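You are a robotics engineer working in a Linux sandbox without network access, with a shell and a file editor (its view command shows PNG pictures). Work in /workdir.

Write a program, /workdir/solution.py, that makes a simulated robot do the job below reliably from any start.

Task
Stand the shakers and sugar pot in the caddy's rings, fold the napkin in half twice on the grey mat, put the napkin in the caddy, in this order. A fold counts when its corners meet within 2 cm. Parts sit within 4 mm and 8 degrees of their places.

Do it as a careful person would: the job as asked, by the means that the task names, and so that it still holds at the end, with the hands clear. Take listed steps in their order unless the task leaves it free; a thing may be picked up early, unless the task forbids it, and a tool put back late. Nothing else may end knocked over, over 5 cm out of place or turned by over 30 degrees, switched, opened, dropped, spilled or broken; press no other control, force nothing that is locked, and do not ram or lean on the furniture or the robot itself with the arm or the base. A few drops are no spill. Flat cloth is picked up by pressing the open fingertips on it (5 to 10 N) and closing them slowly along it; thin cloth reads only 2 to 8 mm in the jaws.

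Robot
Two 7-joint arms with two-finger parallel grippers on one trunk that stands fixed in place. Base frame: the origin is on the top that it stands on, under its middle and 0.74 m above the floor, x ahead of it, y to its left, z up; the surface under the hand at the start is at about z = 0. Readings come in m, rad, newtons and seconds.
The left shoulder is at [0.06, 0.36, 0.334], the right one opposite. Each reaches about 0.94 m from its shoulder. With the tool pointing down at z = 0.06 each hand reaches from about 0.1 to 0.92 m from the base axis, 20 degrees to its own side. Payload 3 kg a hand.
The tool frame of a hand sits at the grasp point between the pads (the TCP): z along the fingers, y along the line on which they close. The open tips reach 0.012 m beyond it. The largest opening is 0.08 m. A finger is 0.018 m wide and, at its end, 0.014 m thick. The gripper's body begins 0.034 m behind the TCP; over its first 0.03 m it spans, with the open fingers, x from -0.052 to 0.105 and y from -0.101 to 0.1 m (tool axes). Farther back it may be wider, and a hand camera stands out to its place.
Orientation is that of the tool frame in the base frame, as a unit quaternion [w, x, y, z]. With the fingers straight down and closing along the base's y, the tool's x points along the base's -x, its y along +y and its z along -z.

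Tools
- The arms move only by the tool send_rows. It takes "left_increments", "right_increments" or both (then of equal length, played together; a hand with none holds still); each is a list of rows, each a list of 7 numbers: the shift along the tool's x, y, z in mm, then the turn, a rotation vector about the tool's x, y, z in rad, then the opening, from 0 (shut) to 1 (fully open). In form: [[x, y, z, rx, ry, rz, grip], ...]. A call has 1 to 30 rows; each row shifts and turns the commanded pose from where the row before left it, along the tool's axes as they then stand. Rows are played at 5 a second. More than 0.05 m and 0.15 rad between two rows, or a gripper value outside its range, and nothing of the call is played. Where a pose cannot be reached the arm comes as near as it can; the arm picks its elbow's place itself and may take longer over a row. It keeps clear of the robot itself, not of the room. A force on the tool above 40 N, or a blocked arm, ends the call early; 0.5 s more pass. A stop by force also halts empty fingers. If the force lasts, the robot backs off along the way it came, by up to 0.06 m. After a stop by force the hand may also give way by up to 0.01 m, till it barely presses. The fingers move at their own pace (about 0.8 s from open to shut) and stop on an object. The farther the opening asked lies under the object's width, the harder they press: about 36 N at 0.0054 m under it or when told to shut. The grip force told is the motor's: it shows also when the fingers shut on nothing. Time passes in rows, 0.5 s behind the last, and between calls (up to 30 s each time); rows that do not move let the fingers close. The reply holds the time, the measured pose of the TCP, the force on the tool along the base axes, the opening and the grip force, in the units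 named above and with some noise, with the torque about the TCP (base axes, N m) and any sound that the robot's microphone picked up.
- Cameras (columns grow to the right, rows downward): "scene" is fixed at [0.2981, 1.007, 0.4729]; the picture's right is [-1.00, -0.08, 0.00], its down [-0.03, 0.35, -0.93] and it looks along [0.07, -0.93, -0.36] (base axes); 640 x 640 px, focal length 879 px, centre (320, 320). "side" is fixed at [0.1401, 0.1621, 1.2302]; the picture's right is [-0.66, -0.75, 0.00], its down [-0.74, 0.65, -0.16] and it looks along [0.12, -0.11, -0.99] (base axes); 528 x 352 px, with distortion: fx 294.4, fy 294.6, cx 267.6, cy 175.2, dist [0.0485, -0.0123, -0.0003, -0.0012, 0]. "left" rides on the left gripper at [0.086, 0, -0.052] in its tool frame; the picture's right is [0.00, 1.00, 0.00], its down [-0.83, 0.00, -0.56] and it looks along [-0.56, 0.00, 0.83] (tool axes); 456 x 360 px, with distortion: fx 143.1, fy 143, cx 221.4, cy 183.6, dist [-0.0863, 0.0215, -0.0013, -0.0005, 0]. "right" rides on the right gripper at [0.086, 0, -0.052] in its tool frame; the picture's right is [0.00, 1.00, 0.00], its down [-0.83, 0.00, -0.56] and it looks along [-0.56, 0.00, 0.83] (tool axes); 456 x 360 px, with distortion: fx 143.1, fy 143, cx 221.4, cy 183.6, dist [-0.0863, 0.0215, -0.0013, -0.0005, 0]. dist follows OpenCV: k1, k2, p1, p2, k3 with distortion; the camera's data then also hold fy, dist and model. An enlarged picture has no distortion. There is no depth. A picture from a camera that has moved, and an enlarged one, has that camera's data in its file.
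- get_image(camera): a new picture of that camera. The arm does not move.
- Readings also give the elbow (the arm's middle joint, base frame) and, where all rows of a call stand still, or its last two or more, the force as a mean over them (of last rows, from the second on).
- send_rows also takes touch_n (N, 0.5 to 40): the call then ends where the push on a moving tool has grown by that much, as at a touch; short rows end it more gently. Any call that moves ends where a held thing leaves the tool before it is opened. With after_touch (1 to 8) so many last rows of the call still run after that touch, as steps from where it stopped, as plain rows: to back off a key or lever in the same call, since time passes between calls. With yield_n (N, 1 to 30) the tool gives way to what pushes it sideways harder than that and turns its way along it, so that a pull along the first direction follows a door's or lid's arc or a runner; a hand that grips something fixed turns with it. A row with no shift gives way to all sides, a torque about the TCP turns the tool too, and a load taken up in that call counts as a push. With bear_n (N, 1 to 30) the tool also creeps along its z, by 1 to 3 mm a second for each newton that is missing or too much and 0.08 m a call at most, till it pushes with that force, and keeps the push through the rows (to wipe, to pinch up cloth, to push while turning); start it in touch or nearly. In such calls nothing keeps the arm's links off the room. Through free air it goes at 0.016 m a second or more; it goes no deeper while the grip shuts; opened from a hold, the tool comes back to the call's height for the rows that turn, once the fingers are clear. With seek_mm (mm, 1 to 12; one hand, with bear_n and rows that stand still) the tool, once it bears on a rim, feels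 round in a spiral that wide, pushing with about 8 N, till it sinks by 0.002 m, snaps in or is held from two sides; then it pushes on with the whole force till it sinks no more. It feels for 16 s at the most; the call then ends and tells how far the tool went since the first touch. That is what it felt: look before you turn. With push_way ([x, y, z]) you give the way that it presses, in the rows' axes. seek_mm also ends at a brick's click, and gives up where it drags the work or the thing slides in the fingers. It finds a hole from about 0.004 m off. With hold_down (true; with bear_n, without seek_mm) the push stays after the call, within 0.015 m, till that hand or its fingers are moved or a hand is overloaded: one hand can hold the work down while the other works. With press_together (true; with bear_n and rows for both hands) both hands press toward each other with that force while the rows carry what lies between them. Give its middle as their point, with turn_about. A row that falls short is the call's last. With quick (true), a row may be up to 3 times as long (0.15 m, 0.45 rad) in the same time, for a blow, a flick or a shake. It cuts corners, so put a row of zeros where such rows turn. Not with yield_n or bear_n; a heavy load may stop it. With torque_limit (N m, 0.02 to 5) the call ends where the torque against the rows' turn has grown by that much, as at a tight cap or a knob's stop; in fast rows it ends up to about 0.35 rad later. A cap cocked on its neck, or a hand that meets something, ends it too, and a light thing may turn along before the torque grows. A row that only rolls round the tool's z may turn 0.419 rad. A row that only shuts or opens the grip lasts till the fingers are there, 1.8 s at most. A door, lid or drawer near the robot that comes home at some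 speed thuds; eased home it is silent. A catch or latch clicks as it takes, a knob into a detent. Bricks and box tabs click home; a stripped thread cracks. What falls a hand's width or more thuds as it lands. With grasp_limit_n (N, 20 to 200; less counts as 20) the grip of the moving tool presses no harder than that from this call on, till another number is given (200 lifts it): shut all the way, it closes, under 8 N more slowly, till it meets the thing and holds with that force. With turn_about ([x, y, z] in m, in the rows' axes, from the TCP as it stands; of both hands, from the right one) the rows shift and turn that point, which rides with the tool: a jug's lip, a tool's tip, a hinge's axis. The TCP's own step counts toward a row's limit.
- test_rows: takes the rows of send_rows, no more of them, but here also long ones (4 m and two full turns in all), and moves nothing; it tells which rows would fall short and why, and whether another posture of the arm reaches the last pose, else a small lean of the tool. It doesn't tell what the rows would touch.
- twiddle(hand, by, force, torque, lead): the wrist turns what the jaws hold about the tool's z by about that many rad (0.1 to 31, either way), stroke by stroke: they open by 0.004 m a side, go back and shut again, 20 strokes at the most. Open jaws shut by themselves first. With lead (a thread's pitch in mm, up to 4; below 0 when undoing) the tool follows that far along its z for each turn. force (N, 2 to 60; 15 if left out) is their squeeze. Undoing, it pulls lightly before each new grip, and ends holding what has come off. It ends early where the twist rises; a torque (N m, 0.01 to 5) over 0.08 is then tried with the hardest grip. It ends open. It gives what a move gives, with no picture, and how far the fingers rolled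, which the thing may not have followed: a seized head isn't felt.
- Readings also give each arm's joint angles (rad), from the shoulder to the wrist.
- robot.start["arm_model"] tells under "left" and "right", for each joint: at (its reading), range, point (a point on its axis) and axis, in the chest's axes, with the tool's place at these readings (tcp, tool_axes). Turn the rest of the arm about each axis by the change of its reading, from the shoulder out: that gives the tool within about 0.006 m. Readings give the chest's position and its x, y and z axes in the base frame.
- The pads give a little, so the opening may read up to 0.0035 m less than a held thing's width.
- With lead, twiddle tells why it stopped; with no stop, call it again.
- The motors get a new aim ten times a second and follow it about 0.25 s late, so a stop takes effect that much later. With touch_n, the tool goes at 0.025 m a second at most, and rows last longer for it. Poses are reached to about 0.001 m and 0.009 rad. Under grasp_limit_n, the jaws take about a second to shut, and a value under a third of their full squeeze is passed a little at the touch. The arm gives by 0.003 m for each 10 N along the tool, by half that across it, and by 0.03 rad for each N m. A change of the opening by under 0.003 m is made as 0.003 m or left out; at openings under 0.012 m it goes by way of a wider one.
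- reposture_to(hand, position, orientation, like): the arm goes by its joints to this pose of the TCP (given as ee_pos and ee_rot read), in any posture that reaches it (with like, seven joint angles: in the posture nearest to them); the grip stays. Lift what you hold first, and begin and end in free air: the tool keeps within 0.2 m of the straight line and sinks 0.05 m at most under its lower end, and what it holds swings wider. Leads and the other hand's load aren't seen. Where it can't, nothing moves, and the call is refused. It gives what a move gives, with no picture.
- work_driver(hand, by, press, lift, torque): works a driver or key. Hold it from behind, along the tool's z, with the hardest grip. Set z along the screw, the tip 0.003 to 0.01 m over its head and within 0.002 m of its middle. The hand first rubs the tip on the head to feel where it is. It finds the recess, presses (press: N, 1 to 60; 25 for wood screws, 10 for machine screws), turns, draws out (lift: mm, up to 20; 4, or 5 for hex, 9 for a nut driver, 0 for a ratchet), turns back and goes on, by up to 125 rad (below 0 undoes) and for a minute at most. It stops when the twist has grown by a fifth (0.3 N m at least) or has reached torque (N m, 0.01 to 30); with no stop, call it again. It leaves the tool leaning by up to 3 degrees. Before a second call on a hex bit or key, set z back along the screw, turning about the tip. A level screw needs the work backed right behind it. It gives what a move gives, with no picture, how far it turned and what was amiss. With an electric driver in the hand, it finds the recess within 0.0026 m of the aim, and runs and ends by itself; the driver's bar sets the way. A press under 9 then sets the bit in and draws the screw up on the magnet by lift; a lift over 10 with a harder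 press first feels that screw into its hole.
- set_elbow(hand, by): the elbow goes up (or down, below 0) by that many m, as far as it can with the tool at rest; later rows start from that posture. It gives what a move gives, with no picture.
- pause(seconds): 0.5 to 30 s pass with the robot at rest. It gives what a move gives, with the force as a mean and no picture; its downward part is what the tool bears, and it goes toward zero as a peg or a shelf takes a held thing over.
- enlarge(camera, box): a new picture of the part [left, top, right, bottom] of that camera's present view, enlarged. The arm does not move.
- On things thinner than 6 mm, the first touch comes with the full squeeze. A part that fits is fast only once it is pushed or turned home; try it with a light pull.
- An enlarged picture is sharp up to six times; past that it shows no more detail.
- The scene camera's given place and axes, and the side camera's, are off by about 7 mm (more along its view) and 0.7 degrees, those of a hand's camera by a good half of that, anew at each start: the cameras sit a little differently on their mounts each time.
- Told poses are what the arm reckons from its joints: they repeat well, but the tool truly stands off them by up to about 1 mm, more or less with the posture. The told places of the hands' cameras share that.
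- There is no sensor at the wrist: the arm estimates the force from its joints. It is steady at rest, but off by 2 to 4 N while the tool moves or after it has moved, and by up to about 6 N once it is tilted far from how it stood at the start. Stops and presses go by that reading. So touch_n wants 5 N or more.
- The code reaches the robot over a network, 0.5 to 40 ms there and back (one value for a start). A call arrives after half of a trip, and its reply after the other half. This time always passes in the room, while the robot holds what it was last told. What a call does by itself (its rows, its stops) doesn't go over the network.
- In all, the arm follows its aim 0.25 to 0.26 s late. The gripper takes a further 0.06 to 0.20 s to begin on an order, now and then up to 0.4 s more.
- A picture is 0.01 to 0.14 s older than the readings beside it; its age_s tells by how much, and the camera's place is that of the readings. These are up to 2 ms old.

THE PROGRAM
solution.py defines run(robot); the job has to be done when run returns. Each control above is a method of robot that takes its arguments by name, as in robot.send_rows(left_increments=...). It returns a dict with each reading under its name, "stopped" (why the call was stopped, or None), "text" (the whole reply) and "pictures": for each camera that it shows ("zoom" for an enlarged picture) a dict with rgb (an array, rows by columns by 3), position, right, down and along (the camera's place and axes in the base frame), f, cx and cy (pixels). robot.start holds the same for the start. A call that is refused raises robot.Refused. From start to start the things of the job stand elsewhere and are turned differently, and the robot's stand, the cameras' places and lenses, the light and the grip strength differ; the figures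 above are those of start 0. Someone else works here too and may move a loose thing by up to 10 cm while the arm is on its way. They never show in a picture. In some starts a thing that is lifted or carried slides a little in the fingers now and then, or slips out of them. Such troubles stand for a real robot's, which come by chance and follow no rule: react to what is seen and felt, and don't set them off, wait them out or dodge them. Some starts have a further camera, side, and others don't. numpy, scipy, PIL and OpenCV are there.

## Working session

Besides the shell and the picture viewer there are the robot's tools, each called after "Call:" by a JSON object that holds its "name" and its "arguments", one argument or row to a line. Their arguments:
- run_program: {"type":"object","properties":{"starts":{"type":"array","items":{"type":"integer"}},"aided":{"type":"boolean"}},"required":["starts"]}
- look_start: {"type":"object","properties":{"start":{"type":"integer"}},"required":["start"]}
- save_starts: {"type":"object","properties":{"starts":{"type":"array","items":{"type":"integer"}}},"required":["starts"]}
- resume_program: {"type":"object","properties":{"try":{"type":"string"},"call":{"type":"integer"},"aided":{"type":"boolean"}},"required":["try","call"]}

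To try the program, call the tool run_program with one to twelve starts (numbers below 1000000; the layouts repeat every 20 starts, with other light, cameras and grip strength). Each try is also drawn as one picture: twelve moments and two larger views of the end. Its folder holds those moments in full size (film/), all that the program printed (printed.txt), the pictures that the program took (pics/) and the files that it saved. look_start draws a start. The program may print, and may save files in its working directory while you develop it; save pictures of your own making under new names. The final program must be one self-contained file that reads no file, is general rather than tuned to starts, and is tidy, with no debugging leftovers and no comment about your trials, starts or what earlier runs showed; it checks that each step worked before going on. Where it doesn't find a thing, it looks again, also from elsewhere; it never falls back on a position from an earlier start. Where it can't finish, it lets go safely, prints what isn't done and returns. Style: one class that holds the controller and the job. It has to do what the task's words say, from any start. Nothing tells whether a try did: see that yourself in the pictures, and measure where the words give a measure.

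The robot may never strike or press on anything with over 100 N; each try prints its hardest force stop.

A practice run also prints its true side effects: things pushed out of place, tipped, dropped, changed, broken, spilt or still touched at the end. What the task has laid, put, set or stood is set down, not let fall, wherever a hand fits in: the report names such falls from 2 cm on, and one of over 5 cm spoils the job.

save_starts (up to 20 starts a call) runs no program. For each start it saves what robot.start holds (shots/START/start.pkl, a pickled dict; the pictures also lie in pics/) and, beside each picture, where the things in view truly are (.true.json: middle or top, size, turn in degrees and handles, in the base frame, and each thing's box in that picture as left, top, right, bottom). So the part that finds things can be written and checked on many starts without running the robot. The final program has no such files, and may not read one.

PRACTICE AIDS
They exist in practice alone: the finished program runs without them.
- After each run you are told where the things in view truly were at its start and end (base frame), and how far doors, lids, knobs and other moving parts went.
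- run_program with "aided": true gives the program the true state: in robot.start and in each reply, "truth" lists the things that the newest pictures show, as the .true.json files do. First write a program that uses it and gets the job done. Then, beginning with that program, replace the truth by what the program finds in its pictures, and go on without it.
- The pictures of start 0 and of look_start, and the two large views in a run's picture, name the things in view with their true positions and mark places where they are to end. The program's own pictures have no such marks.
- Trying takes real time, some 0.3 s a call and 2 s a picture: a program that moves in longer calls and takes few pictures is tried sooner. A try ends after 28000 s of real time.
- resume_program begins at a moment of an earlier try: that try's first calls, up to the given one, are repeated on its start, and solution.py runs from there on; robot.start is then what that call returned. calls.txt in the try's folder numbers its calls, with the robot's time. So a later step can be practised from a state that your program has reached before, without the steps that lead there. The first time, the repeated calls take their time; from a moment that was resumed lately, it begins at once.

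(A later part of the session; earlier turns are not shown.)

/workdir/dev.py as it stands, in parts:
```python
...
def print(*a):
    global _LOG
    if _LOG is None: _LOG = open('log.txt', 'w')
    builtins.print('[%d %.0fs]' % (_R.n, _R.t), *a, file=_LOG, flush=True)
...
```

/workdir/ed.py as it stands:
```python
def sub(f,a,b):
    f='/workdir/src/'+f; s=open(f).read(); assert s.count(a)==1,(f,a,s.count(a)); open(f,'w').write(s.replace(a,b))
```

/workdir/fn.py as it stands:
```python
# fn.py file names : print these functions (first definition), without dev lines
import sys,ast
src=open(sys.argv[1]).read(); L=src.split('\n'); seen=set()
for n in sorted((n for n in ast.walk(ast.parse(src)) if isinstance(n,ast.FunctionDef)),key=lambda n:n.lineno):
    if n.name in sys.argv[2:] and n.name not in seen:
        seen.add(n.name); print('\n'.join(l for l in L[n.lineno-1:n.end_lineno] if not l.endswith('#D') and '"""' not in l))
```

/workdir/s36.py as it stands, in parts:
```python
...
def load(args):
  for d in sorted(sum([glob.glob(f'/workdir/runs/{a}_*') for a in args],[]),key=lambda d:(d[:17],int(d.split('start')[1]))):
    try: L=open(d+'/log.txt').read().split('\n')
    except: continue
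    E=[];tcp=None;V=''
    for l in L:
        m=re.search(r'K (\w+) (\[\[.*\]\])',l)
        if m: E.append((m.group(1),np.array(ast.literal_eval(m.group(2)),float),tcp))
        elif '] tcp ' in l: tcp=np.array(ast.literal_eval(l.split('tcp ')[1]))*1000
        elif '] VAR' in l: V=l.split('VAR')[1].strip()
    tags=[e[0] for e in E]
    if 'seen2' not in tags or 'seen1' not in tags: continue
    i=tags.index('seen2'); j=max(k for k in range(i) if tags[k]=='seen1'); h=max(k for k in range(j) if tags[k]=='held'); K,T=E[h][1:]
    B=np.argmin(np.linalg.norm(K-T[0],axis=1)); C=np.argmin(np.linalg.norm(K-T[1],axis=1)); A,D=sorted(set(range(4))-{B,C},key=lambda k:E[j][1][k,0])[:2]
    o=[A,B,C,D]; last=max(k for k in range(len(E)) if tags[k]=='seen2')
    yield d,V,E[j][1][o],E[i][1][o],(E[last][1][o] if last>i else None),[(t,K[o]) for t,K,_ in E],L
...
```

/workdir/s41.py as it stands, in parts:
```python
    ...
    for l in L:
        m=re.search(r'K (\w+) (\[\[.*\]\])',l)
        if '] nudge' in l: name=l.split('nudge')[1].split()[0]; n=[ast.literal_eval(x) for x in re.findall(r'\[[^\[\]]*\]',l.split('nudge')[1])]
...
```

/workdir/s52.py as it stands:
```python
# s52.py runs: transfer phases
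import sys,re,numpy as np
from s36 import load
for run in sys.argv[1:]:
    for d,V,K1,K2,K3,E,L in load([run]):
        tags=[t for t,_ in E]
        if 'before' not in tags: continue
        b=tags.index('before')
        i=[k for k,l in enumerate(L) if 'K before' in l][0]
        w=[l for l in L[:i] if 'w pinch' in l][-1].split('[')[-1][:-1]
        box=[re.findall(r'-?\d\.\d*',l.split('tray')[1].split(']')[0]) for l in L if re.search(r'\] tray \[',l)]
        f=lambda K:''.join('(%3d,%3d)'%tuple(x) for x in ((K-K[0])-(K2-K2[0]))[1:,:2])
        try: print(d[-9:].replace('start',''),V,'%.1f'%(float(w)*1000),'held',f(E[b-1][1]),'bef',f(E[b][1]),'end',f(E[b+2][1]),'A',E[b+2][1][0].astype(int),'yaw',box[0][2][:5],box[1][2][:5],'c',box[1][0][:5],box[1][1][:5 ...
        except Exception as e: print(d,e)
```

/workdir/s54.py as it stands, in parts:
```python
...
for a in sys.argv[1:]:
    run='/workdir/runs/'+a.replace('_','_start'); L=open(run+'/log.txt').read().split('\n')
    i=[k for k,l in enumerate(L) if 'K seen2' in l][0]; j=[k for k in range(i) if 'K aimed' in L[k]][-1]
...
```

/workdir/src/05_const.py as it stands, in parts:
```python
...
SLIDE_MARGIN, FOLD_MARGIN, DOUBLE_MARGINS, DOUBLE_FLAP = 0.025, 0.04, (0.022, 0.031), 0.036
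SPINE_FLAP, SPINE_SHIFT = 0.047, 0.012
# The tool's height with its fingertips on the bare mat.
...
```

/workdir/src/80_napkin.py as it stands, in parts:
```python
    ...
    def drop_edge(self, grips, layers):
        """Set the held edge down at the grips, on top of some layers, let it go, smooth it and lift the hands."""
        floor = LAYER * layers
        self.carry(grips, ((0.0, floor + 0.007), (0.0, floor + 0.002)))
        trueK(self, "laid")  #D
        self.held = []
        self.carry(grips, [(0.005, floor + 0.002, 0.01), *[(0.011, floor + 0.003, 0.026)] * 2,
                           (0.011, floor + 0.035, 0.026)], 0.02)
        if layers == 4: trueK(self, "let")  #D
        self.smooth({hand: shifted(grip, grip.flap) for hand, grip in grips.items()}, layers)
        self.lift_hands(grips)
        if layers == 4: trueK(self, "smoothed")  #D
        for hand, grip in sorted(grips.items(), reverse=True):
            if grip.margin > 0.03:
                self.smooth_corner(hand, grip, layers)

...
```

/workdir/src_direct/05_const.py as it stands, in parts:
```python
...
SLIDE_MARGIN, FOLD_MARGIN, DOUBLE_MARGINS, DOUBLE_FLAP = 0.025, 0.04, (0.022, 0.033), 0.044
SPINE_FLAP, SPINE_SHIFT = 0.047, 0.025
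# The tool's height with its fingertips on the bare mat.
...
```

```bash
cd /workdir; cat > s56.py <<'E'
# s56.py runs: the corner stack from the second fold on
import sys,glob,re,ast,numpy as np
from scipy.spatial.distance import pdist
for d in sorted(sum([glob.glob(f'/workdir/runs/{a}_*') for a in sys.argv[1:]],[])):
    L=open(d+'/log.txt').read().split('\n'); print(d[14:],*[l.split('] ')[1] for l in L if '] VAR' in l]); on=False; last=None
    for l in L:
        m=re.search(r'K (\w+) (\[\[.*\]\])',l)
        if 'Trouble' in l: print('    ',l[:90])
        if m and m.group(1)=='smoothed': on=True
        if not on: continue
        if m and re.match('folded|tuck|tray|nudged|seen2',m.group(1)):
            K=np.array(ast.literal_eval(m.group(2)))
            if last is None or np.abs(K-last).max()>1: print('   %-8s A(%d,%d,%d)'%(m.group(1),*K[0]),''.join('%s(%3d,%3d,%2d) '%(n,*(k-K[0])[:2],k[2]) for n,k in zip('BCD',K[1:])),'%d'%pdist(K).max(),end='\n')
            last=K
        elif re.search('w (tuck|set|stack)',l): print('      ',re.sub(r'\s+',' ',l.split('] w ')[1])[:90])
E
python3 s56.py 152 | grep -v "stack" | cut -c1-110; python3 s52.py 152
```

```text
152_start150 VAR 0
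   folded   A(420,-301,1) B(  4,  6, 2) C( -4,  0, 8) D(  8,  0, 5)  12
   seen2    A(518,28,8) B(  3, 12, 7) C( -9,  8,11) D( 13,  9,12)  22
       set [-10. -17.]
   tray1    A(518,28,6) B(  2, 11, 7) C(-12,  1, 8) D(  4, -5, 8)  17
       set [-5. -6.]
   tray2    A(518,28,6) B(  2, 11, 7) C(-13, -1,11) D(  1, -8, 6)  19
       set [-1. -7.]
   tray3    A(518,28,6) B(  2, 10, 7) C(-12, -4,12) D(  3,-13, 7)  23
       tuck [10. 7.] [-1. 16.] [-0.2, -0.4, 4.7] [-2.2, -2.5, 10.0]
   tucking  A(518,28,5) B(  6, 14, 6) C( -7, -1, 6) D( 10, -6, 6)  20
   tucked   A(518,28,6) B(  4, 13, 7) C(-10, -3, 9) D(  5, -8, 7)  21
       tuck [8. 6.] [-1. 16.] [-2.2, -0.4, 4.7] [-2.1, -1.4, 6.5]
   tucking  A(519,28,5) B(  9, 17, 6) C( -2,  2, 6) D( 10, -3,11)  20
   tucked   A(519,28,6) B(  3, 14, 7) C(-10, -1, 7) D(  4, -5, 6)  19
152_start151 VAR 1
   folded   A(420,-289,1) B(  2,  8, 2) C( -9,  4, 7) D(  4,  6,10)  13
     [106 215s] Trouble: stopped in row 4 (right hand): the force on the tool passed its limit 
     [107 216s] Trouble: stopped in row 1 (right hand): the force on the tool passed its limit 
   seen2    A(421,-290,1) B(  3,  8, 2) C( -9,  3, 5) D(  4,  6,11)  14
   seen2    A(509,42,10) B(  4, 10, 8) C( -8,  7,12) D( 10,  9,15)  18
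       set [-10. -1.]
   tray1    A(509,41,10) B(  4, 11, 8) C( -9,  9,11) D( -1, 12,11)  13
       tuck [ 7. -6.] [-1. 16.] [-1.4, -2.7, 4.7] [-4.2, 2.2, 12.6]
   tucking  A(510,41,5) B(  7, 10, 6) C( -6,  8, 5) D(  6, 11, 9)  13
   tucked   A(510,41,6) B(  5,  9, 7) C( -6,  3,10) D(  6,  6,10)  12
152_start152 VAR 0
   folded   A(419,-295,1) B(  3,  8, 2) C( -8, -1, 9) D(  2,  1, 5)  15
   seen2    A(515,35,6) B(  2, 13, 7) C(-10,  1,11) D(  6,  2,10)  17
       set [-3. -9.]
   tray1    A(515,35,6) B(  2,  9, 7) C( -9, -5,14) D(  5, -6, 8)  19
       set [-2. -6.]
   tray2    A(515,35,6) B(  1,  6, 7) C(-11, -9,13) D(  4,-10, 8)  20
       tuck [ 9. 12.] [-1. 16.] [-0.5, -2.8, 7.0] [-5.3, -7.0, 10.8]
   tucking  A(525,42,6) B(  0,  7, 7) C(-12, -4, 5) D( -2, -4,15)  16
   tucked   A(518,39,6) B( -1,  5, 6) C(-14, -8, 6) D( -1,-10, 8)  18
       tuck [12. 11.] [-1. 16.] [-1.2, -0.7, 2.9] [-4.4, -3.4, 6.4]
   tucking  A(529,43,6) B( -2,  8, 6) C(-13, -2, 5) D( -6, -3,14)  14
   tucked   A(518,40,6) B(  0,  5, 6) C(-13, -5, 6) D(  0,-10, 9)  16
152_start153 VAR 1
     [52 105s] Trouble: no corner of the napkin can be reached
     [56 113s] Trouble: no corner of the napkin can be reached
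     [59 120s] Trouble: no corner of the napkin can be reached
     [62 126s] Trouble: no corner of the napkin can be reached
     [65 131s] Trouble: no corner of the napkin can be reached
     [68 136s] Trouble: no corner of the napkin can be reached
     [71 142s] Trouble: no corner of the napkin can be reached
     [74 148s] Trouble: no corner of the napkin can be reached
     [77 154s] Trouble: no corner of the napkin can be reached
     [80 159s] Trouble: no corner of the napkin can be reached
     [83 165s] Trouble: no corner of the napkin can be reached
     [86 171s] Trouble: no corner of the napkin can be reached
     [89 178s] Trouble: no corner of the napkin can be reached
152_start154 VAR 0
   folded   A(421,-294,1) B(  1, 10, 2) C( -5,  4, 3) D( 11,  3,12)  18
   seen2    A(502,36,8) B(  2, 14, 7) C( -3,  5,10) D( 20,  5,13)  23
       set [-14. 5.]
   tray1    A(502,36,8) B(  2, 14, 7) C( -3,  5, 9) D(  7, 10,16)  14
152_start155 VAR 1
   folded   A(410,-293,1) B(  2,  7, 2) C(-21,  3, 4) D( -1,  4,11)  23
     [107 218s] Trouble: stopped in row 7 (right hand): the force on the tool passed its limit 
   seen2    A(506,45,12) B(  1, 12, 7) C(-24, 14, 8) D( -6, 13,14)  28
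       set [-11. -4.]
   tray1    A(506,45,12) B(  1, 12, 7) C(-24, 14, 8) D(-15, 12,15)  28
       tuck [ 22. -11.] [ 4. 16.] [0.6, -2.0, 5.0] [-4.1, 1.3, 12.2]
   tucking  A(506,43,5) B(  1, 14, 6) C(-20, 14, 6) D(  4,  4, 7)  26
   tucked   A(506,44,9) B(  1, 13, 7) C(-22, 13, 7) D( -1,  3, 8)  25
       tuck [ 20. -10.] [ 2. 16.] [-1.3, -2.1, 6.8] [-5.3, 3.2, 9.4]
   tucking  A(515,41,9) B(  1, 13, 7) C(-16, 10, 5) D(  0,  3,17)  21
   tucked   A(512,41,11) B(  0, 12, 7) C(-17,  9, 6) D( -4,  3,20)  20
152_start156 VAR 0
   folded   A(421,-293,1) B(  1, 11, 2) C( -7,  3, 7) D(  4,  4, 6)  12
   seen2    A(505,34,7) B(  3, 16, 7) C( -6,  6,10) D( 25,  4,11)  31
       set [-20. 5.]
   tray1    A(505,34,8) B(  3, 16, 7) C( -9,  8,11) D(  3, 13,15)  16
       tuck [ 7. -5.] [-1. 16.] [-1.6, -3.2, 5.8] [-4.1, 1.4, 8.8]
   tucking  A(506,34,5) B(  4, 17, 6) C( -6,  6, 5) D(  6, 11,12)  17
   tucked   A(505,34,6) B(  4, 17, 7) C( -3,  1, 9) D(  9,  7,14)  17
152_start157 VAR 1
   folded   A(417,-292,1) B(  3,  8, 2) C( -9,  4, 7) D( -1,  6, 5)  13
     [107 216s] Trouble: stopped in row 2 (right hand): the force on the tool passed its limit 
   seen2    A(418,-292,1) B(  2,  8, 2) C(-11,  3, 5) D( -1,  5, 4)  14
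   seen2    A(535,14,19) B( -2, 21, 7) C(-16, 17,12) D(  0, 24,11)  25
       set [-9. -5.]
   tray1    A(534,14,19) B( -1, 21, 7) C(-18, 16,11) D( -9, 22,10)  25
       tuck [ 16. -13.] [-1. 16.] [-0.7, -1.7, 6.1] [-2.7, 2.8, 10.4]
   tucking  A(536,14,17) B(  6, 15, 6) C(-10,  9, 6) D(  4, 13, 7)  19
   tucked   A(536,14,19) B(  5, 13, 7) C(-10,  7,12) D(  3,  9, 9)  18
       tuck [ 8. -4.] [-1. 16.] [-1.4, -2.2, 7.8] [-4.2, 2.0, 8.7]
   tucking  A(537,14,19) B(  9, 12, 6) C( -4,  4, 6) D(  7,  7, 8)  19
   tucked   A(537,14,20) B(  7, 11, 7) C( -7,  2, 9) D(  6,  5, 9)  18
152_start158 VAR 0
   folded   A(421,-291,1) B(  1,  6, 2) C( -9,  5, 4) D(  8,  2,11)  18
   seen2    A(512,28,11) B(  1, 10, 8) C(-10, 11,10) D( 16, 11,14)  26
       set [-17. -1.]
   tray1    A(512,28,11) B(  0, 10, 7) C(-19, 13, 9) D( -3, 13,12)  23
       set [-7. 9.]
   tray2    A(512,28,11) B(  0, 10, 7) C(-22, 15,10) D( -8, 19,13)  26
       set [ -3. -10.]
   tray3    A(512,27,10) B(  0, 11, 7) C(-22, 14, 9) D( -9, 13,13)  26
       tuck [ 20. -11.] [-1. 16.] [-1.2, -1.3, 4.8] [-1.9, 2.3, 5.1]
   tucking  A(522,23,7) B(  2, 11, 7) C(-14,  9, 5) D(  3, 12,16)  20
   tucked   A(518,25,9) B(  2,  8, 8) C(-19,  9, 6) D(  0,  8,13)  21
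       tuck [17. -6.] [-1. 16.] [-0.5, -0.2, 5.1] [-2.7, 2.3, 5.7]
   tucking  A(527,23,7) B(  1,  9,10) C(-13,  7, 5) D(  6, 10,20)  24
   tucked   A(519,24,8) B(  2,  8, 8) C(-18,  7, 6) D(  2,  7,12)  20
152_start159 VAR 1
   folded   A(418,-301,3) B(  3,  7, 3) C(-14, 11, 1) D(  0, 13,13)  18
     [99 199s] Trouble: stopped in row 2 (right hand): the force on the tool passed its limit a
   seen2    A(419,-301,3) B(  3,  7, 3) C(-16,  8, 1) D(  0, 12,13)  20
   seen2    A(518,27,12) B(  2,  8, 9) C(-16,  8, 8) D( 11, 14,20)  30
       set [11. 3.]
   tray1    A(518,27,11) B(  2,  8, 9) C(-16,  8, 8) D( 21, 15,19)  39
       set [11. 1.]
   tray2    A(518,27,11) B(  2,  8, 9) C(-16,  8, 8) D( 31, 16,20)  49
       set [10. 2.]
   tray3    A(518,27,11) B(  2,  8, 9) C(-14,  8, 9) D( 38, 14,17)  52
       set [11. 1.]
   nudged   A(518,27,11) B(  4,  8, 9) C( -7,  6,10) D( 46, 15,13)  53
       tuck [ 5. -3.] [-1. 16.] [-0.4, -0.6, 6.1] [-3.1, 1.4, 8.5]
   tucking  A(519,26,5) B(  8,  7, 6) C( -3,  5, 6) D( 47, 15,12)  51
   tucked   A(519,27,10) B(  6,  6,10) C( -4,  2, 9) D( 48, 13,13)  53
152_start160 VAR 0
   folded   A(421,-292,1) B(  2,  8, 2) C( -6,  4, 7) D(  3,  4, 6)  10
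   seen2    A(525,14,14) B( -5, 27, 7) C(-14, 26,11) D(  4, 26,11)  29
       set [ -8. -11.]
   tray1    A(525,14,14) B( -5, 25, 6) C(-17, 19,13) D( -3, 17, 9)  26
       set [-5. 11.]
   tray2    A(525,14,14) B( -5, 25, 6) C(-21, 24,13) D( -6, 24,10)  31
       set [-5. -9.]
   tray3    A(525,14,14) B( -5, 25, 6) C(-22, 23,12) D(-10, 18, 8)  31
       tuck [ 20. -20.] [-1. 17.] [-1.3, -2.0, 6.8] [-5.6, 0.9, 10.8]
   tucking  A(534,14,18) B( -5, 20, 6) C(-19, 10, 6) D( -1,  3,11)  24
   tucked   A(535,14,20) B( -5, 17, 7) C(-18,  5,11) D(  4,  0,20)  24
       tuck [16. -2.] [-1. 17.] [0.7, -2.7, 4.4] [-5.0, -1.1, 8.9]
   tucking  A(541,14,17) B(  3, 18, 7) C( -9,  5, 5) D( 13,  1,21)  27
   tucked   A(538,14,18) B(  1, 17,10) C(-11,  3, 6) D(  6,  0,25)  25
152_start161 VAR 1
   folded   A(416,-305,1) B(  3,  6, 2) C(-22,  1, 4) D( -3,  0, 8)  25
     [107 218s] Trouble: stopped in row 3 (right hand): the force on the tool passed its limit 
   seen2    A(508,40,6) B(  3, 11, 7) C(-26,  8, 6) D( -7,  2,10)  29
       set [-10. 10.]
   tray1    A(508,40,6) B(  3, 11, 7) C(-26,  7, 6) D(-18, 13,10)  29
       set [ 4. -25.]
   tray2    A(508,41,7) B(  6,  2, 8) C(-22, -9, 6) D(-11,-14, 8)  30
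       set [ 6. -21.]
   tray3    A(508,40,6) B(  7,  1, 7) C(-21,-11, 6) D( -2,-26, 6)  30
       set [-12. 6.]
   nudged   A(508,40,6) B(  6,  2, 8) C(-21,-11, 6) D(-10,-23, 6)  30
       tuck [19. 14.] [-1. 16.] [-2.0, 0.0, 5.5] [-3.6, -3.5, 10.5]
   tucking  A(509,41,5) B(  6,  2, 6) C(-21,-12, 8) D(  7,-12, 7)  30
   tucked   A(509,41,6) B(  6,  1, 7) C(-21,-12, 6) D( -5,-18, 6)  29
       tuck [19. 15.] [-1. 16.] [-0.8, -0.5, 4.4] [-4.1, -4.1, 8.1]
   tucking  A(519,45,6) B(  0,  3,13) C(-11, -1, 5) D( -5,-13,12)  16
   tucked   A(513,43,6) B(  3,  1,12) C(-13, -5, 6) D(-11,-20, 7)  25
_150 0 3.7 held (  0,  0)(  0, -1)(  7, -1) bef (  1, -1)(  0,  0)(  7, -4) end ( -1,  6)( -5,  8)(  5,  9) A [518  28   8] yaw 0.079 0.133 c 0.585 0.125
_151 1 4.0 held (  1,  1)(  2,  1)(  3,  0) bef (  2,  0)(  2,  2)(  4, -2) end (  1,  2)(  1,  4)(  6,  3) A [509  42  10] yaw 0.082 0.106 c 0.580 0.138
_152 0 4.5 held ( -2,  0)(  0, -2)(  2, -3) bef (  0,  0)(  0,  1)(  2, -3) end ( -1,  5)( -2,  2)(  4,  1) A [515  35   6] yaw 0.087 0.11 c 0.580 0.127
_154 0 3.0 held (  0,  0)(  1,  0)(  8,  2) bef (  2,  0)(  2,  1)(  8, -1) end (  1,  4)(  2,  1)(  9,  2) A [502  36   8] yaw 0.105 0.058 c 0.58 0.126
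_155 1 3.5 held (  0, -1)(  1,  0)(  0, -1) bef (  1, -1)(  3,  4)(  1,  1) end ( -2,  5)( -3, 11)( -5,  9) A [506  45  12] yaw 0.009 -0.00 c 0.574 0.134
_156 0 3.2 held (  1,  0)(  1,  0)( 10,  0) bef (  3, -1)(  3,  1)( 11, -3) end (  2,  5)(  1,  3)( 21,  0) A [505  34   7] yaw 0.091 0.075 c 0.579 0.126
_157 1 3.2 held (  1,  0)(  1,  1)(  5,  2) bef (  2,  2)(  2,  5)(  6,  4) end ( -4, 13)( -5, 14)(  1, 19) A [535  14  19] yaw 0.057 0.149 c 0.587 0.119
_158 0 3.1 held (  1,  0)(  1, -1)(  8,  1) bef (  2,  0)(  3,  1)(  8, -1) end (  0,  4)( -1,  6)(  8,  9) A [512  28  11] yaw 0.063 0.081 c 0.581 0.122
_159 1 4.3 held (  0,  0)(  0, -1)(  9,  1) bef (  2,  0)(  2,  2)( 11,  0) end ( -1,  1)(  0,  0)( 11,  2) A [518  27  12] yaw 0.052 0.095 c 0.581 0.120
_160 0 2.7 held (  0,  0)(  1,  0)( 11,  2) bef (  1,  2)(  2,  3)( 12,  2) end ( -7, 19)( -8, 22)(  1, 22) A [525  14  14] yaw 0.082 0.084 c 0.586 0.122
_161 1 5.1 held ( -1,  1)(  1, -1)(  0,  0) bef (  1, -1)(  1,  4)(  0,  0) end ( -2,  5)( -5,  8)( -6,  3) A [508  40   6] yaw 0.079 -0.00 c 0.575 0.125
```

```bash
cd /workdir; python3 - <<'E'
from ed import sub
sub('05_const.py','SPINE_FLAP, SPINE_SHIFT = 0.047, 0.012','SPINE_FLAP, SPINE_SHIFT = 0.047, 0.025')
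E
cat det4.py; cat lib.py | head -30; grep -v "pic \|w free" runs/152_start153/log.txt | sed -n 1,32p | cut -c1-210
```

```text
import pickle,numpy as np,final as F
from final import *
C=pickle.load(open('cv.pkl','rb')); E=[];N=[]
for n,V,K,cad in C:
    o=outline_of(V[1],hide_caddy(V[1],cloth_mask(V[1]),cad),0.008); outer=outer_corner(turned(o-cad[:2],-cad[2])); t=top_corner(V[0],cad,outer)
    if t is None: print(n,'none'); continue
    E.append(np.r_[in_frame(cad,outer)-K[:,:2].min(0),in_frame(cad,t)-K[3,:2]]*1000); N.append(n)
E=np.array(E); print(np.median(E,0).round(1),np.percentile(np.abs(E),[50,90],axis=0).round(1).tolist(),[(n,e[2:].round().tolist()) for n,e in zip(N,E) if np.abs(e[2:]).max()>6])
# clearance of the nudging hand at its bounds
posts=[(-0.147,y,r,0,0.078) for y,r in ((-0.0777,.017),(0,.024))]
for p in ([-0.068,-0.093],[-0.068,-0.0777],[-0.068,-0.04]):
    pos,rot,op=waypoint(Grip(np.array(p),np.array([1.,0]),None,pointing_down(np.pi),0,0,0),0,0.006); P=pos+rot.apply(hand_points(0)); print(p,clearance(P,posts,1).round(4),P[P[:,2]<0.027][:,1].min().round(4))
import glob,pickle,time,sys,json
for f in sorted(glob.glob('/workdir/src/[0-4]*.py')): exec(compile(open(f).read(),f,'exec'))
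np.set_printoptions(precision=2,suppress=True,linewidth=200)
M18=pickle.load(open('/workdir/mounts018.pkl','rb'))
def V18(s,n):
    d=f'runs/018_start{s}'; p=pickle.load(open(f'/workdir/{d}/{n}.pkl','rb')); return make_view(p,M18[d][p['hand']])
def top(v,lo,hi,cell,z=0.0): return np.uint8(np.nan_to_num(sample(v['rgb'],project(v,at(floor_grid(lo,hi,cell),z)))))
def save(ims,cols,name='/workdir/v/m.png'):
    h=max(i.shape[0] for i in ims); w=max(i.shape[1] for i in ims)
    T=[np.pad(i if i.ndim==3 else np.dstack([i]*3),((0,h-i.shape[0]),(0,w-i.shape[1]),(0,0))) for i in ims]
    while len(T)%cols: T.append(T[0]*0)
    cv2.imwrite(name,np.uint8(np.vstack([np.hstack(T[r:r+cols]) for r in range(0,len(T),cols)]))[...,::-1])
def P(run,n):
    p=pickle.load(open(f'/workdir/runs/{run}/p{n:03d}.pkl','rb')); return make_view(p,p['mount'])
def pics(run,tag=''):
    import re
    return [int(re.match(r'\[(\d+)',l).group(1)) for l in open(f'/workdir/runs/{run}/log.txt') if '   pic ' in l and tag in l]
def show_nap(v,lo,hi,cell=0.0012,z=0.002,hide=True,label=''):
    m=cloth_mask(v)
    if hide and v['picture'].get('caddy') is not None: m=hide_caddy(v,m,v['picture']['caddy'])
    o=outline_of(v,m,z); im=top(v,lo,hi,cell,z).copy()
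    px=lambda p:(int(round((p[1]-lo[1])/cell)),int(round((p[0]-lo[0])/cell)))
    if o is not None:
        for p in o[::4]: cv2.circle(im,px(p),0,(255,0,0),-1)
        for c in corners_of(o):
            cv2.line(im,px(c.point),px(c.point+0.02*c.inward),(0,0,255),1); cv2.putText(im,'%d'%(100*c.merit),px(c.point-0.012*c.inward+[0.005,-0.01]),0,.4,(0,255,255))
        label+=' %.2f'%(area_of(o)/NAPKIN**2)
    for t in v['picture'].get('truth') or []:
        if t['name']=='napkin':
            for k in t['own_corners']: cv2.circle(im,px(k),2,(255,0,255),-1)
[0 0s] VAR 1
[21 37s] K seen0 [[169, 137, 1], [140, -19, 1], [301, -28, 1], [303, 155, 1]] open 0.3 top 0.043 gaps [159, 183, 135, 161, 211, 238]
[21 37s] KEEP
[21 37s] open 0.29 False False [([141, -17], np.float64(0.62)), ([204, -47], np.float64(0.21)), ([331, -20], np.float64(0.54)), ([323, 92], np.float64(0.28)), ([301, 152], np.float64(0.78)), ([116, 134], np.flo
[28 52s] K seen0 [[238, -169, 3], [270, -495, 1], [531, -486, 1], [508, -177, 1]] open 0.8 top 0.028 gaps [328, 310, 270, 261, 432, 397]
[28 52s] KEEP
[28 52s] open 0.78 False False [([271, -493], np.float64(0.77)), ([567, -475], np.float64(0.91)), ([507, -179], np.float64(0.72)), ([236, -169], np.float64(0.67))]
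[36 70s] K seen0 [[216, -144, 1], [258, -482, 1], [513, -458, 1], [555, -145, 2]] open 0.89 top 0.026 gaps [341, 316, 339, 256, 432, 449]
[36 70s] KEEP
[36 70s] open 0.86 False False [([259, -480], np.float64(0.81)), ([552, -448], np.float64(0.75)), ([553, -146], np.float64(0.88)), ([216, -145], np.float64(0.71))]
[40 80s] press [(np.float64(0.0134), 7.8, 0.531), (np.float64(0.0134), 6.6, 0.48)]
[41 81s] w pinch [0.0024, 0.0026]
[41 81s] tcp [[0.24, -0.1785, 0.0246], [0.5352, -0.1824, 0.0249]]
[43 85s] w span [0.3077 0.001 ] [[2.0, 1.3, -1.4], [-4.5, -0.2, -0.6]]
[46 90s] K laid [[268, -350, 3], [293, -89, 1], [628, -93, 1], [611, -349, 1]] open 0.84 top 0.015 gaps [262, 257, 343, 335, 442, 411]
[52 105s] K seen0 [[278, -415, 6], [293, -94, 1], [630, -96, 1], [597, -402, 26]] open 0.95 top 0.026 gaps [321, 309, 320, 337, 475, 433]
[52 105s] KEEP
[52 105s] open 0.93 True True [([279, -414], np.float64(0.86)), ([604, -406], np.float64(0.73)), ([628, -97], np.float64(0.81)), ([293, -95], np.float64(0.82))]
[52 105s] Trouble: no corner of the napkin can be reached
[56 113s] K seen0 [[278, -415, 6], [293, -94, 1], [630, -96, 1], [597, -402, 26]] open 0.95 top 0.026 gaps [321, 309, 320, 337, 475, 433]
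[56 113s] KEEP
[56 113s] open 0.93 True True [([278, -415], np.float64(0.79)), ([603, -407], np.float64(0.68)), ([628, -97], np.float64(0.81)), ([293, -95], np.float64(0.84))]
[56 113s] Trouble: no corner of the napkin can be reached
[59 120s] K seen0 [[278, -415, 6], [293, -94, 1], [630, -96, 1], [597, -402, 26]] open 0.95 top 0.026 gaps [321, 309, 320, 337, 475, 433]
[59 120s] KEEP
[59 120s] open 0.93 True True [([278, -414], np.float64(0.9)), ([604, -407], np.float64(0.74)), ([627, -97], np.float64(0.81)), ([292, -95], np.float64(0.85))]
[59 120s] Trouble: no corner of the napkin can be reached
[62 126s] K seen0 [[278, -415, 6], [293, -94, 1], [630, -96, 1], [597, -402, 26]] open 0.95 top 0.026 gaps [321, 309, 320, 337, 475, 433]
[62 126s] KEEP
[62 126s] open 0.93 True True [([278, -415], np.float64(0.86)), ([602, -407], np.float64(0.79)), ([627, -96], np.float64(0.8)), ([293, -95], np.float64(0.89))]
[62 126s] Trouble: no corner of the napkin can be reached
[65 131s] K seen0 [[278, -415, 6], [293, -94, 1], [630, -96, 1], [597, -402, 26]] open 0.95 top 0.026 gaps [321, 309, 320, 337, 475, 433]
```

```bash
cd /workdir; grep -n "def fence" -A6 src/*.py | cut -c1-170; grep -n "self.wall" src/*.py | cut -c1-170; grep -n "def reaches" -A12 src/60_ctrl.py | cut -c1-150; python3 - <<'E'
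import pickle,glob
for d in ['152_start153','150_start93','150_start92','145_start200','152_start150']:
    try:
        st=pickle.load(open(f'/workdir/runs/{d}/state.pkl','rb')); print(d,{k:v for k,v in st.items() if k in('wall','mat')})
    except Exception as e: print(d,e)
E
grep -v "pic \|w free\|KEEP" runs/150_start93/log.txt | grep "K seen\|open\|Trouble" | grep -v "K [a-r]" | cut -c1-150 | head -20
```

```text
src/70_stand.py:22:    def fence(self):
src/70_stand.py-23-        """How far ahead the hands may go: little beyond the mat and the caddy."""
src/70_stand.py-24-        return max(rectangle(self.mat)[:, 0].max(), self.caddy[0] + TRAY_HALF) + 0.05
src/70_stand.py-25-
src/70_stand.py-26-    def survey(self):
src/70_stand.py-27-        """Find the shakers and the pot that aren't in the rings yet."""
src/70_stand.py-28-        wanted = [kind for ring, (kind, _, _) in enumerate(RINGS) if ring not in self.filled]
39:    def reaches(self, hand, position, rotation):
40-        """A quick estimate of whether the arm can take a pose."""
41-        wrist = backed_off(position, rotation, 0.207) - self.shoulder[hand]
42-        turn = self.wrist_turn(hand, position, yaw_of(rotation))
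43-        return length(wrist) < 0.79 and length(wrist[:2]) > 0.33 and abs(turn) < WRIST_RANGE
44-
45-    def rows_for(self, paths, step, turn):
46-        """Rows that take hands together through waypoints (position, rotation, opening), and where each row ends.
47-
48-        None keeps a part of a waypoint as it was.
49-        """
50-        now = {hand: (*self.pose(hand), self.opening[hand]) for hand in paths}
51-        rows, places = ({hand: [] for hand in paths} for _ in range(2))
152_start153 {'mat': array([ 0.34962215, -0.33408395,  0.00195601,  0.44865618,  0.53845059])}
150_start93 {'mat': array([ 0.35013368, -0.33617602, -0.00191794,  0.45005036,  0.54011279])}
150_start92 {'mat': array([ 0.40104622, -0.28416888,  0.0010417 ,  0.44884418,  0.53850617])}
145_start200 [Errno 2] No such file or directory: '/workdir/runs/145_start200/state.pkl'
152_start150 {'mat': array([ 4.01132803e-01, -2.84797674e-01, -4.17654955e-04,  4.50376273e-01,
        5.40066542e-01])}
[21 36s] K seen0 [[169, 137, 1], [140, -19, 1], [301, -28, 1], [303, 155, 1]] open 0.3 top 0.043 gaps [159, 183, 135, 161, 211, 238]
[21 36s] open 0.29 False False [([142, -20], np.float64(0.59)), ([332, -23], np.float64(0.58)), ([325, 90], np.float64(0.27)), ([302, 150], np.float64
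[28 51s] K seen0 [[241, -162, 2], [267, -487, 1], [529, -484, 1], [514, -171, 1]] open 0.82 top 0.031 gaps [326, 313, 273, 262, 432, 401]
[28 51s] open 0.8 False False [([268, -487], np.float64(0.87)), ([565, -475], np.float64(0.94)), ([513, -176], np.float64(0.68)), ([242, -163], np.flo
[36 68s] K seen0 [[223, -138, 1], [269, -476, 1], [525, -447, 1], [556, -133, 1]] open 0.88 top 0.026 gaps [341, 316, 333, 258, 432, 447]
[36 68s] open 0.88 False False [([269, -477], np.float64(0.84)), ([566, -439], np.float64(0.66)), ([556, -136], np.float64(0.82)), ([223, -140], np.fl
[52 105s] K seen0 [[276, -387, 15], [280, -87, 1], [618, -77, 1], [609, -390, 13]] open 0.94 top 0.016 gaps [300, 313, 333, 338, 462, 447]
[52 105s] open 0.94 False True [([283, -391], np.float64(0.88)), ([607, -395], np.float64(0.9)), ([617, -80], np.float64(0.71)), ([280, -89], np.float
[68 141s] K seen0 [[257, -102, 3], [274, -353, 2], [608, -352, 2], [597, -97, 1]] open 0.85 top 0.017 gaps [252, 255, 340, 334, 431, 412]
[68 141s] open 0.85 False False [([271, -384], np.float64(0.92)), ([611, -383], np.float64(0.68)), ([600, -101], np.float64(0.82)), ([256, -107], np.f
[84 178s] K seen0 [[285, -406, 14], [301, -119, 1], [638, -132, 1], [605, -412, 16]] open 0.87 top 0.016 gaps [288, 282, 320, 337, 447, 422]
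[84 178s] open 0.86 True False [([286, -410], np.float64(0.58)), ([604, -416], np.float64(0.8)), ([637, -122], np.float64(0.64)), ([302, -108], np.flo
[112 236s] K seen1 [[210, -278, 12], [220, -274, 23], [527, -264, 13], [538, -246, 3]] open 0.47 top 0.023 gaps [15, 23, 330, 307, 317, 320]
[129 265s] K smoothed [[398, -281, 8], [402, -279, 9], [385, -271, 1], [385, -257, 9]] open 0.27 top 0.031 gaps [5, 16, 27, 20, 18, 28]
[136 284s] K seen2 [[400, -280, 7], [404, -278, 8], [387, -262, 1], [387, -257, 7]] open 0.27 top 0.031 gaps [5, 8, 26, 24, 23, 27]
[154 322s] K seen2 [[469, -21, 16], [469, -17, 13], [449, -6, 8], [447, 6, 16]] open 0.26 top 0.033 gaps [5, 15, 35, 23, 26, 32]
[158 325s] K tray0 [[469, -21, 16], [469, -17, 13], [449, -6, 8], [447, 6, 16]] open 0.26 top 0.033 gaps [5, 15, 35, 23, 26, 32]
[164 340s] K tray1 [[470, -26, 10], [473, -26, 12], [457, -23, 6], [454, -15, 14]] open 0.26 top 0.035 gaps [4, 12, 20, 17, 14, 22]
[170 354s] K tray2 [[470, -26, 10], [473, -26, 11], [458, -23, 6], [463, -19, 16]] open 0.26 top 0.036 gaps [3, 12, 12, 16, 13, 13]
[172 357s] K seen2 [[470, -26, 10], [473, -26, 11], [458, -23, 6], [463, -19, 16]] open 0.26 top 0.036 gaps [3, 12, 12, 16, 13, 13]
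```

```bash
cd /workdir; python3 fn.py src/40_napkin.py is_askew is_flat corners_of outline_of; python3 fn.py src/20_pics.py cloth_mask log_colour sample floor_grid; python3 fn.py src/40_napkin.py cloth_mask hide_caddy; grep -h "K seen0" runs/150_*/log.txt runs/152_*/log.txt | awk '{print $NF, $(NF-1)}' | tr -d '[],' | awk '{printf "%d ", $2-$1}'
```

```text
def outline_of(view, mask, z):
    patch = largest_blob(opened(closed(mask, 1), 1))
    if patch.sum() < 300:
        return None
    fine = cv2.resize(cv2.GaussianBlur(np.float32(patch), (0, 0), 0.7), None, fx=2, fy=2) > 0.5
    rim = max(cv2.findContours(np.uint8(fine), cv2.RETR_EXTERNAL, cv2.CHAIN_APPROX_NONE)[0], key=len)[:, 0]
    rim = on_plane(view, ndimage.gaussian_filter1d(rim / 2 - 0.25, 1.5, axis=0, mode="wrap"), z)
    rim = rim if cv2.contourArea(np.float32(rim), True) > 0 else rim[::-1]
    along = np.r_[0.0, np.cumsum(np.linalg.norm(np.diff(rim, axis=0), axis=1))]
    return np.stack([np.interp(np.arange(0, along[-1], 0.001), along, axis) for axis in rim.T], 1)
def corners_of(outline):
    def bend(span):
        ahead, behind = np.roll(outline, -span, 0) - outline, outline - np.roll(outline, span, 0)
        return wrap(np.arctan2(*ahead.T[::-1]) - np.arctan2(*behind.T[::-1]))

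    def leg(index, way):
        points = outline[(index + way * np.arange(4, 26)) % len(outline)]
        return points.mean(0), unit(points[-6:].mean(0) - points[:6].mean(0))

    sharpness = bend(10) + bend(24)
    hull = cv2.convexHull(np.float32(outline))
    corners = []
    for index in np.flatnonzero((sharpness == ndimage.maximum_filter1d(sharpness, 50, mode="wrap")) & (sharpness > 1.3)):
        (a, ahead), (b, behind) = leg(index, 1), leg(index, -1)
        angle = np.arccos(np.clip(ahead @ behind, -1, 1))
        inward, point = unit(ahead + behind), outline[index]
        blunt = 0.01
        if 0.6 < angle < 2.4:
            meet = a + np.linalg.solve(np.array([ahead, -behind]).T, b - a)[0] * ahead
            blunt = length(meet - point)
            point = meet if blunt < 0.004 else point
        sunk = max(0.0, cv2.pointPolygonTest(hull, tuple(point), True))
        flaws = np.array([(angle - np.pi / 2) / 0.6, (bend(45)[index] - np.pi / 2) / 0.9, blunt / 0.006, sunk / 0.02])
        if flaws @ flaws < 2.0:
            corners.append(Corner(point, inward, np.exp(-flaws @ flaws), index))
    for outward in direction(bounding_box(outline)[2] + np.array([1, 3, 5, 7]) * np.pi / 4):
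        index = np.argmax(outline @ outward)
        if all(length(corner.point - outline[index]) > 0.035 for corner in corners):
            corners.append(Corner(outline[index], -outward, 0.0, index))
    return corners
def is_flat(corners, share):
    points = np.array([corner.point for corner in sorted(corners, key=lambda c: c.index) if corner.merit > 0.4])
    if share < 0.92 or len(points) != 4:
        return False
    slack = NAPKIN - sides_of(points).reshape(2, 2).min(0)
    return slack.min() < 0.02 and slack.max() < 0.04
def is_askew(outline):
    near_right, far_right, far_left, near_left = quadrangle(outline)
    return length(far_left - near_right) > length(far_right - near_left) + 0.008
def sample(image, pixels):
    flat = np.float32(np.clip(pixels, -1e4, 1e4)).reshape(-1, 2)
    padded = np.concatenate([flat, np.zeros((-len(flat) % 1024, 2), np.float32)]).reshape(-1, 1024, 2)
    values = cv2.remap(image, padded, None, cv2.INTER_LINEAR, borderMode=cv2.BORDER_CONSTANT,
                       borderValue=(np.nan,) * 4)
    return values.reshape((-1,) + image.shape[2:])[:len(flat)].reshape(pixels.shape[:-1] + image.shape[2:])
def floor_grid(low, high, cell):
    return np.stack(np.meshgrid(np.arange(low[0], high[0], cell), np.arange(low[1], high[1], cell),
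                                indexing="ij"), -1)
def log_colour(view, blur):
    return np.log(cv2.GaussianBlur(view["rgb"], (0, 0), blur) + 6.0)
def cloth_mask(view):
    tint = tints(view, 0.7)
    return (tint[..., 1] > 0.42) & (tint[..., 0] < 0.1 + 0.2 * tint[..., 1])
def hide_caddy(view, mask, caddy):
    mask, side = np.uint8(mask), 2 * TRAY_HALF + 0.006
    boxes = [(*in_frame(caddy, (-0.145, 0.0)), caddy[2], 0.072, 0.212)]
    boxes += [(*caddy[:2] + (TRAY_HALF - TRAY_WALL / 2) * direction(angle), angle, TRAY_WALL + 0.006, side)
              for angle in caddy[2] + np.arange(4) * np.pi / 2]
    for box in boxes:
        corners = np.concatenate([at(rectangle(box), z) for z in (2 * CADDY_FLOOR - CADDY_TOP, CADDY_TOP)])
        cv2.fillConvexPoly(mask, cv2.convexHull(np.int32(project(view, corners).round().clip(-5000, 5000))), 0)
    return mask > 0
-27 32 -13 18 -27 33 -13 16 -27 49 5 18 -27 28 -18 19 -27 19 -19 18 -27 31 -15 15 19 25 -27 31 -15 17 -27 46 -14 19 -27 36 16 -27 31 -18 24 -27 32 -17 19 -27 31 -15 15 -27 29 -15 18 -27 32 -18 19 -27 31 -14 19 -27 35 -17 42 42 42 42 42 42 42 42 42 42 42 42 42 -27 30 -14 19 -27 57 -12 18 -27 31 -12 23 -27 56 0 18 -27 48 -13 18 -27 8 20 -27 33 -14 18 -27 31 -13 18 
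```

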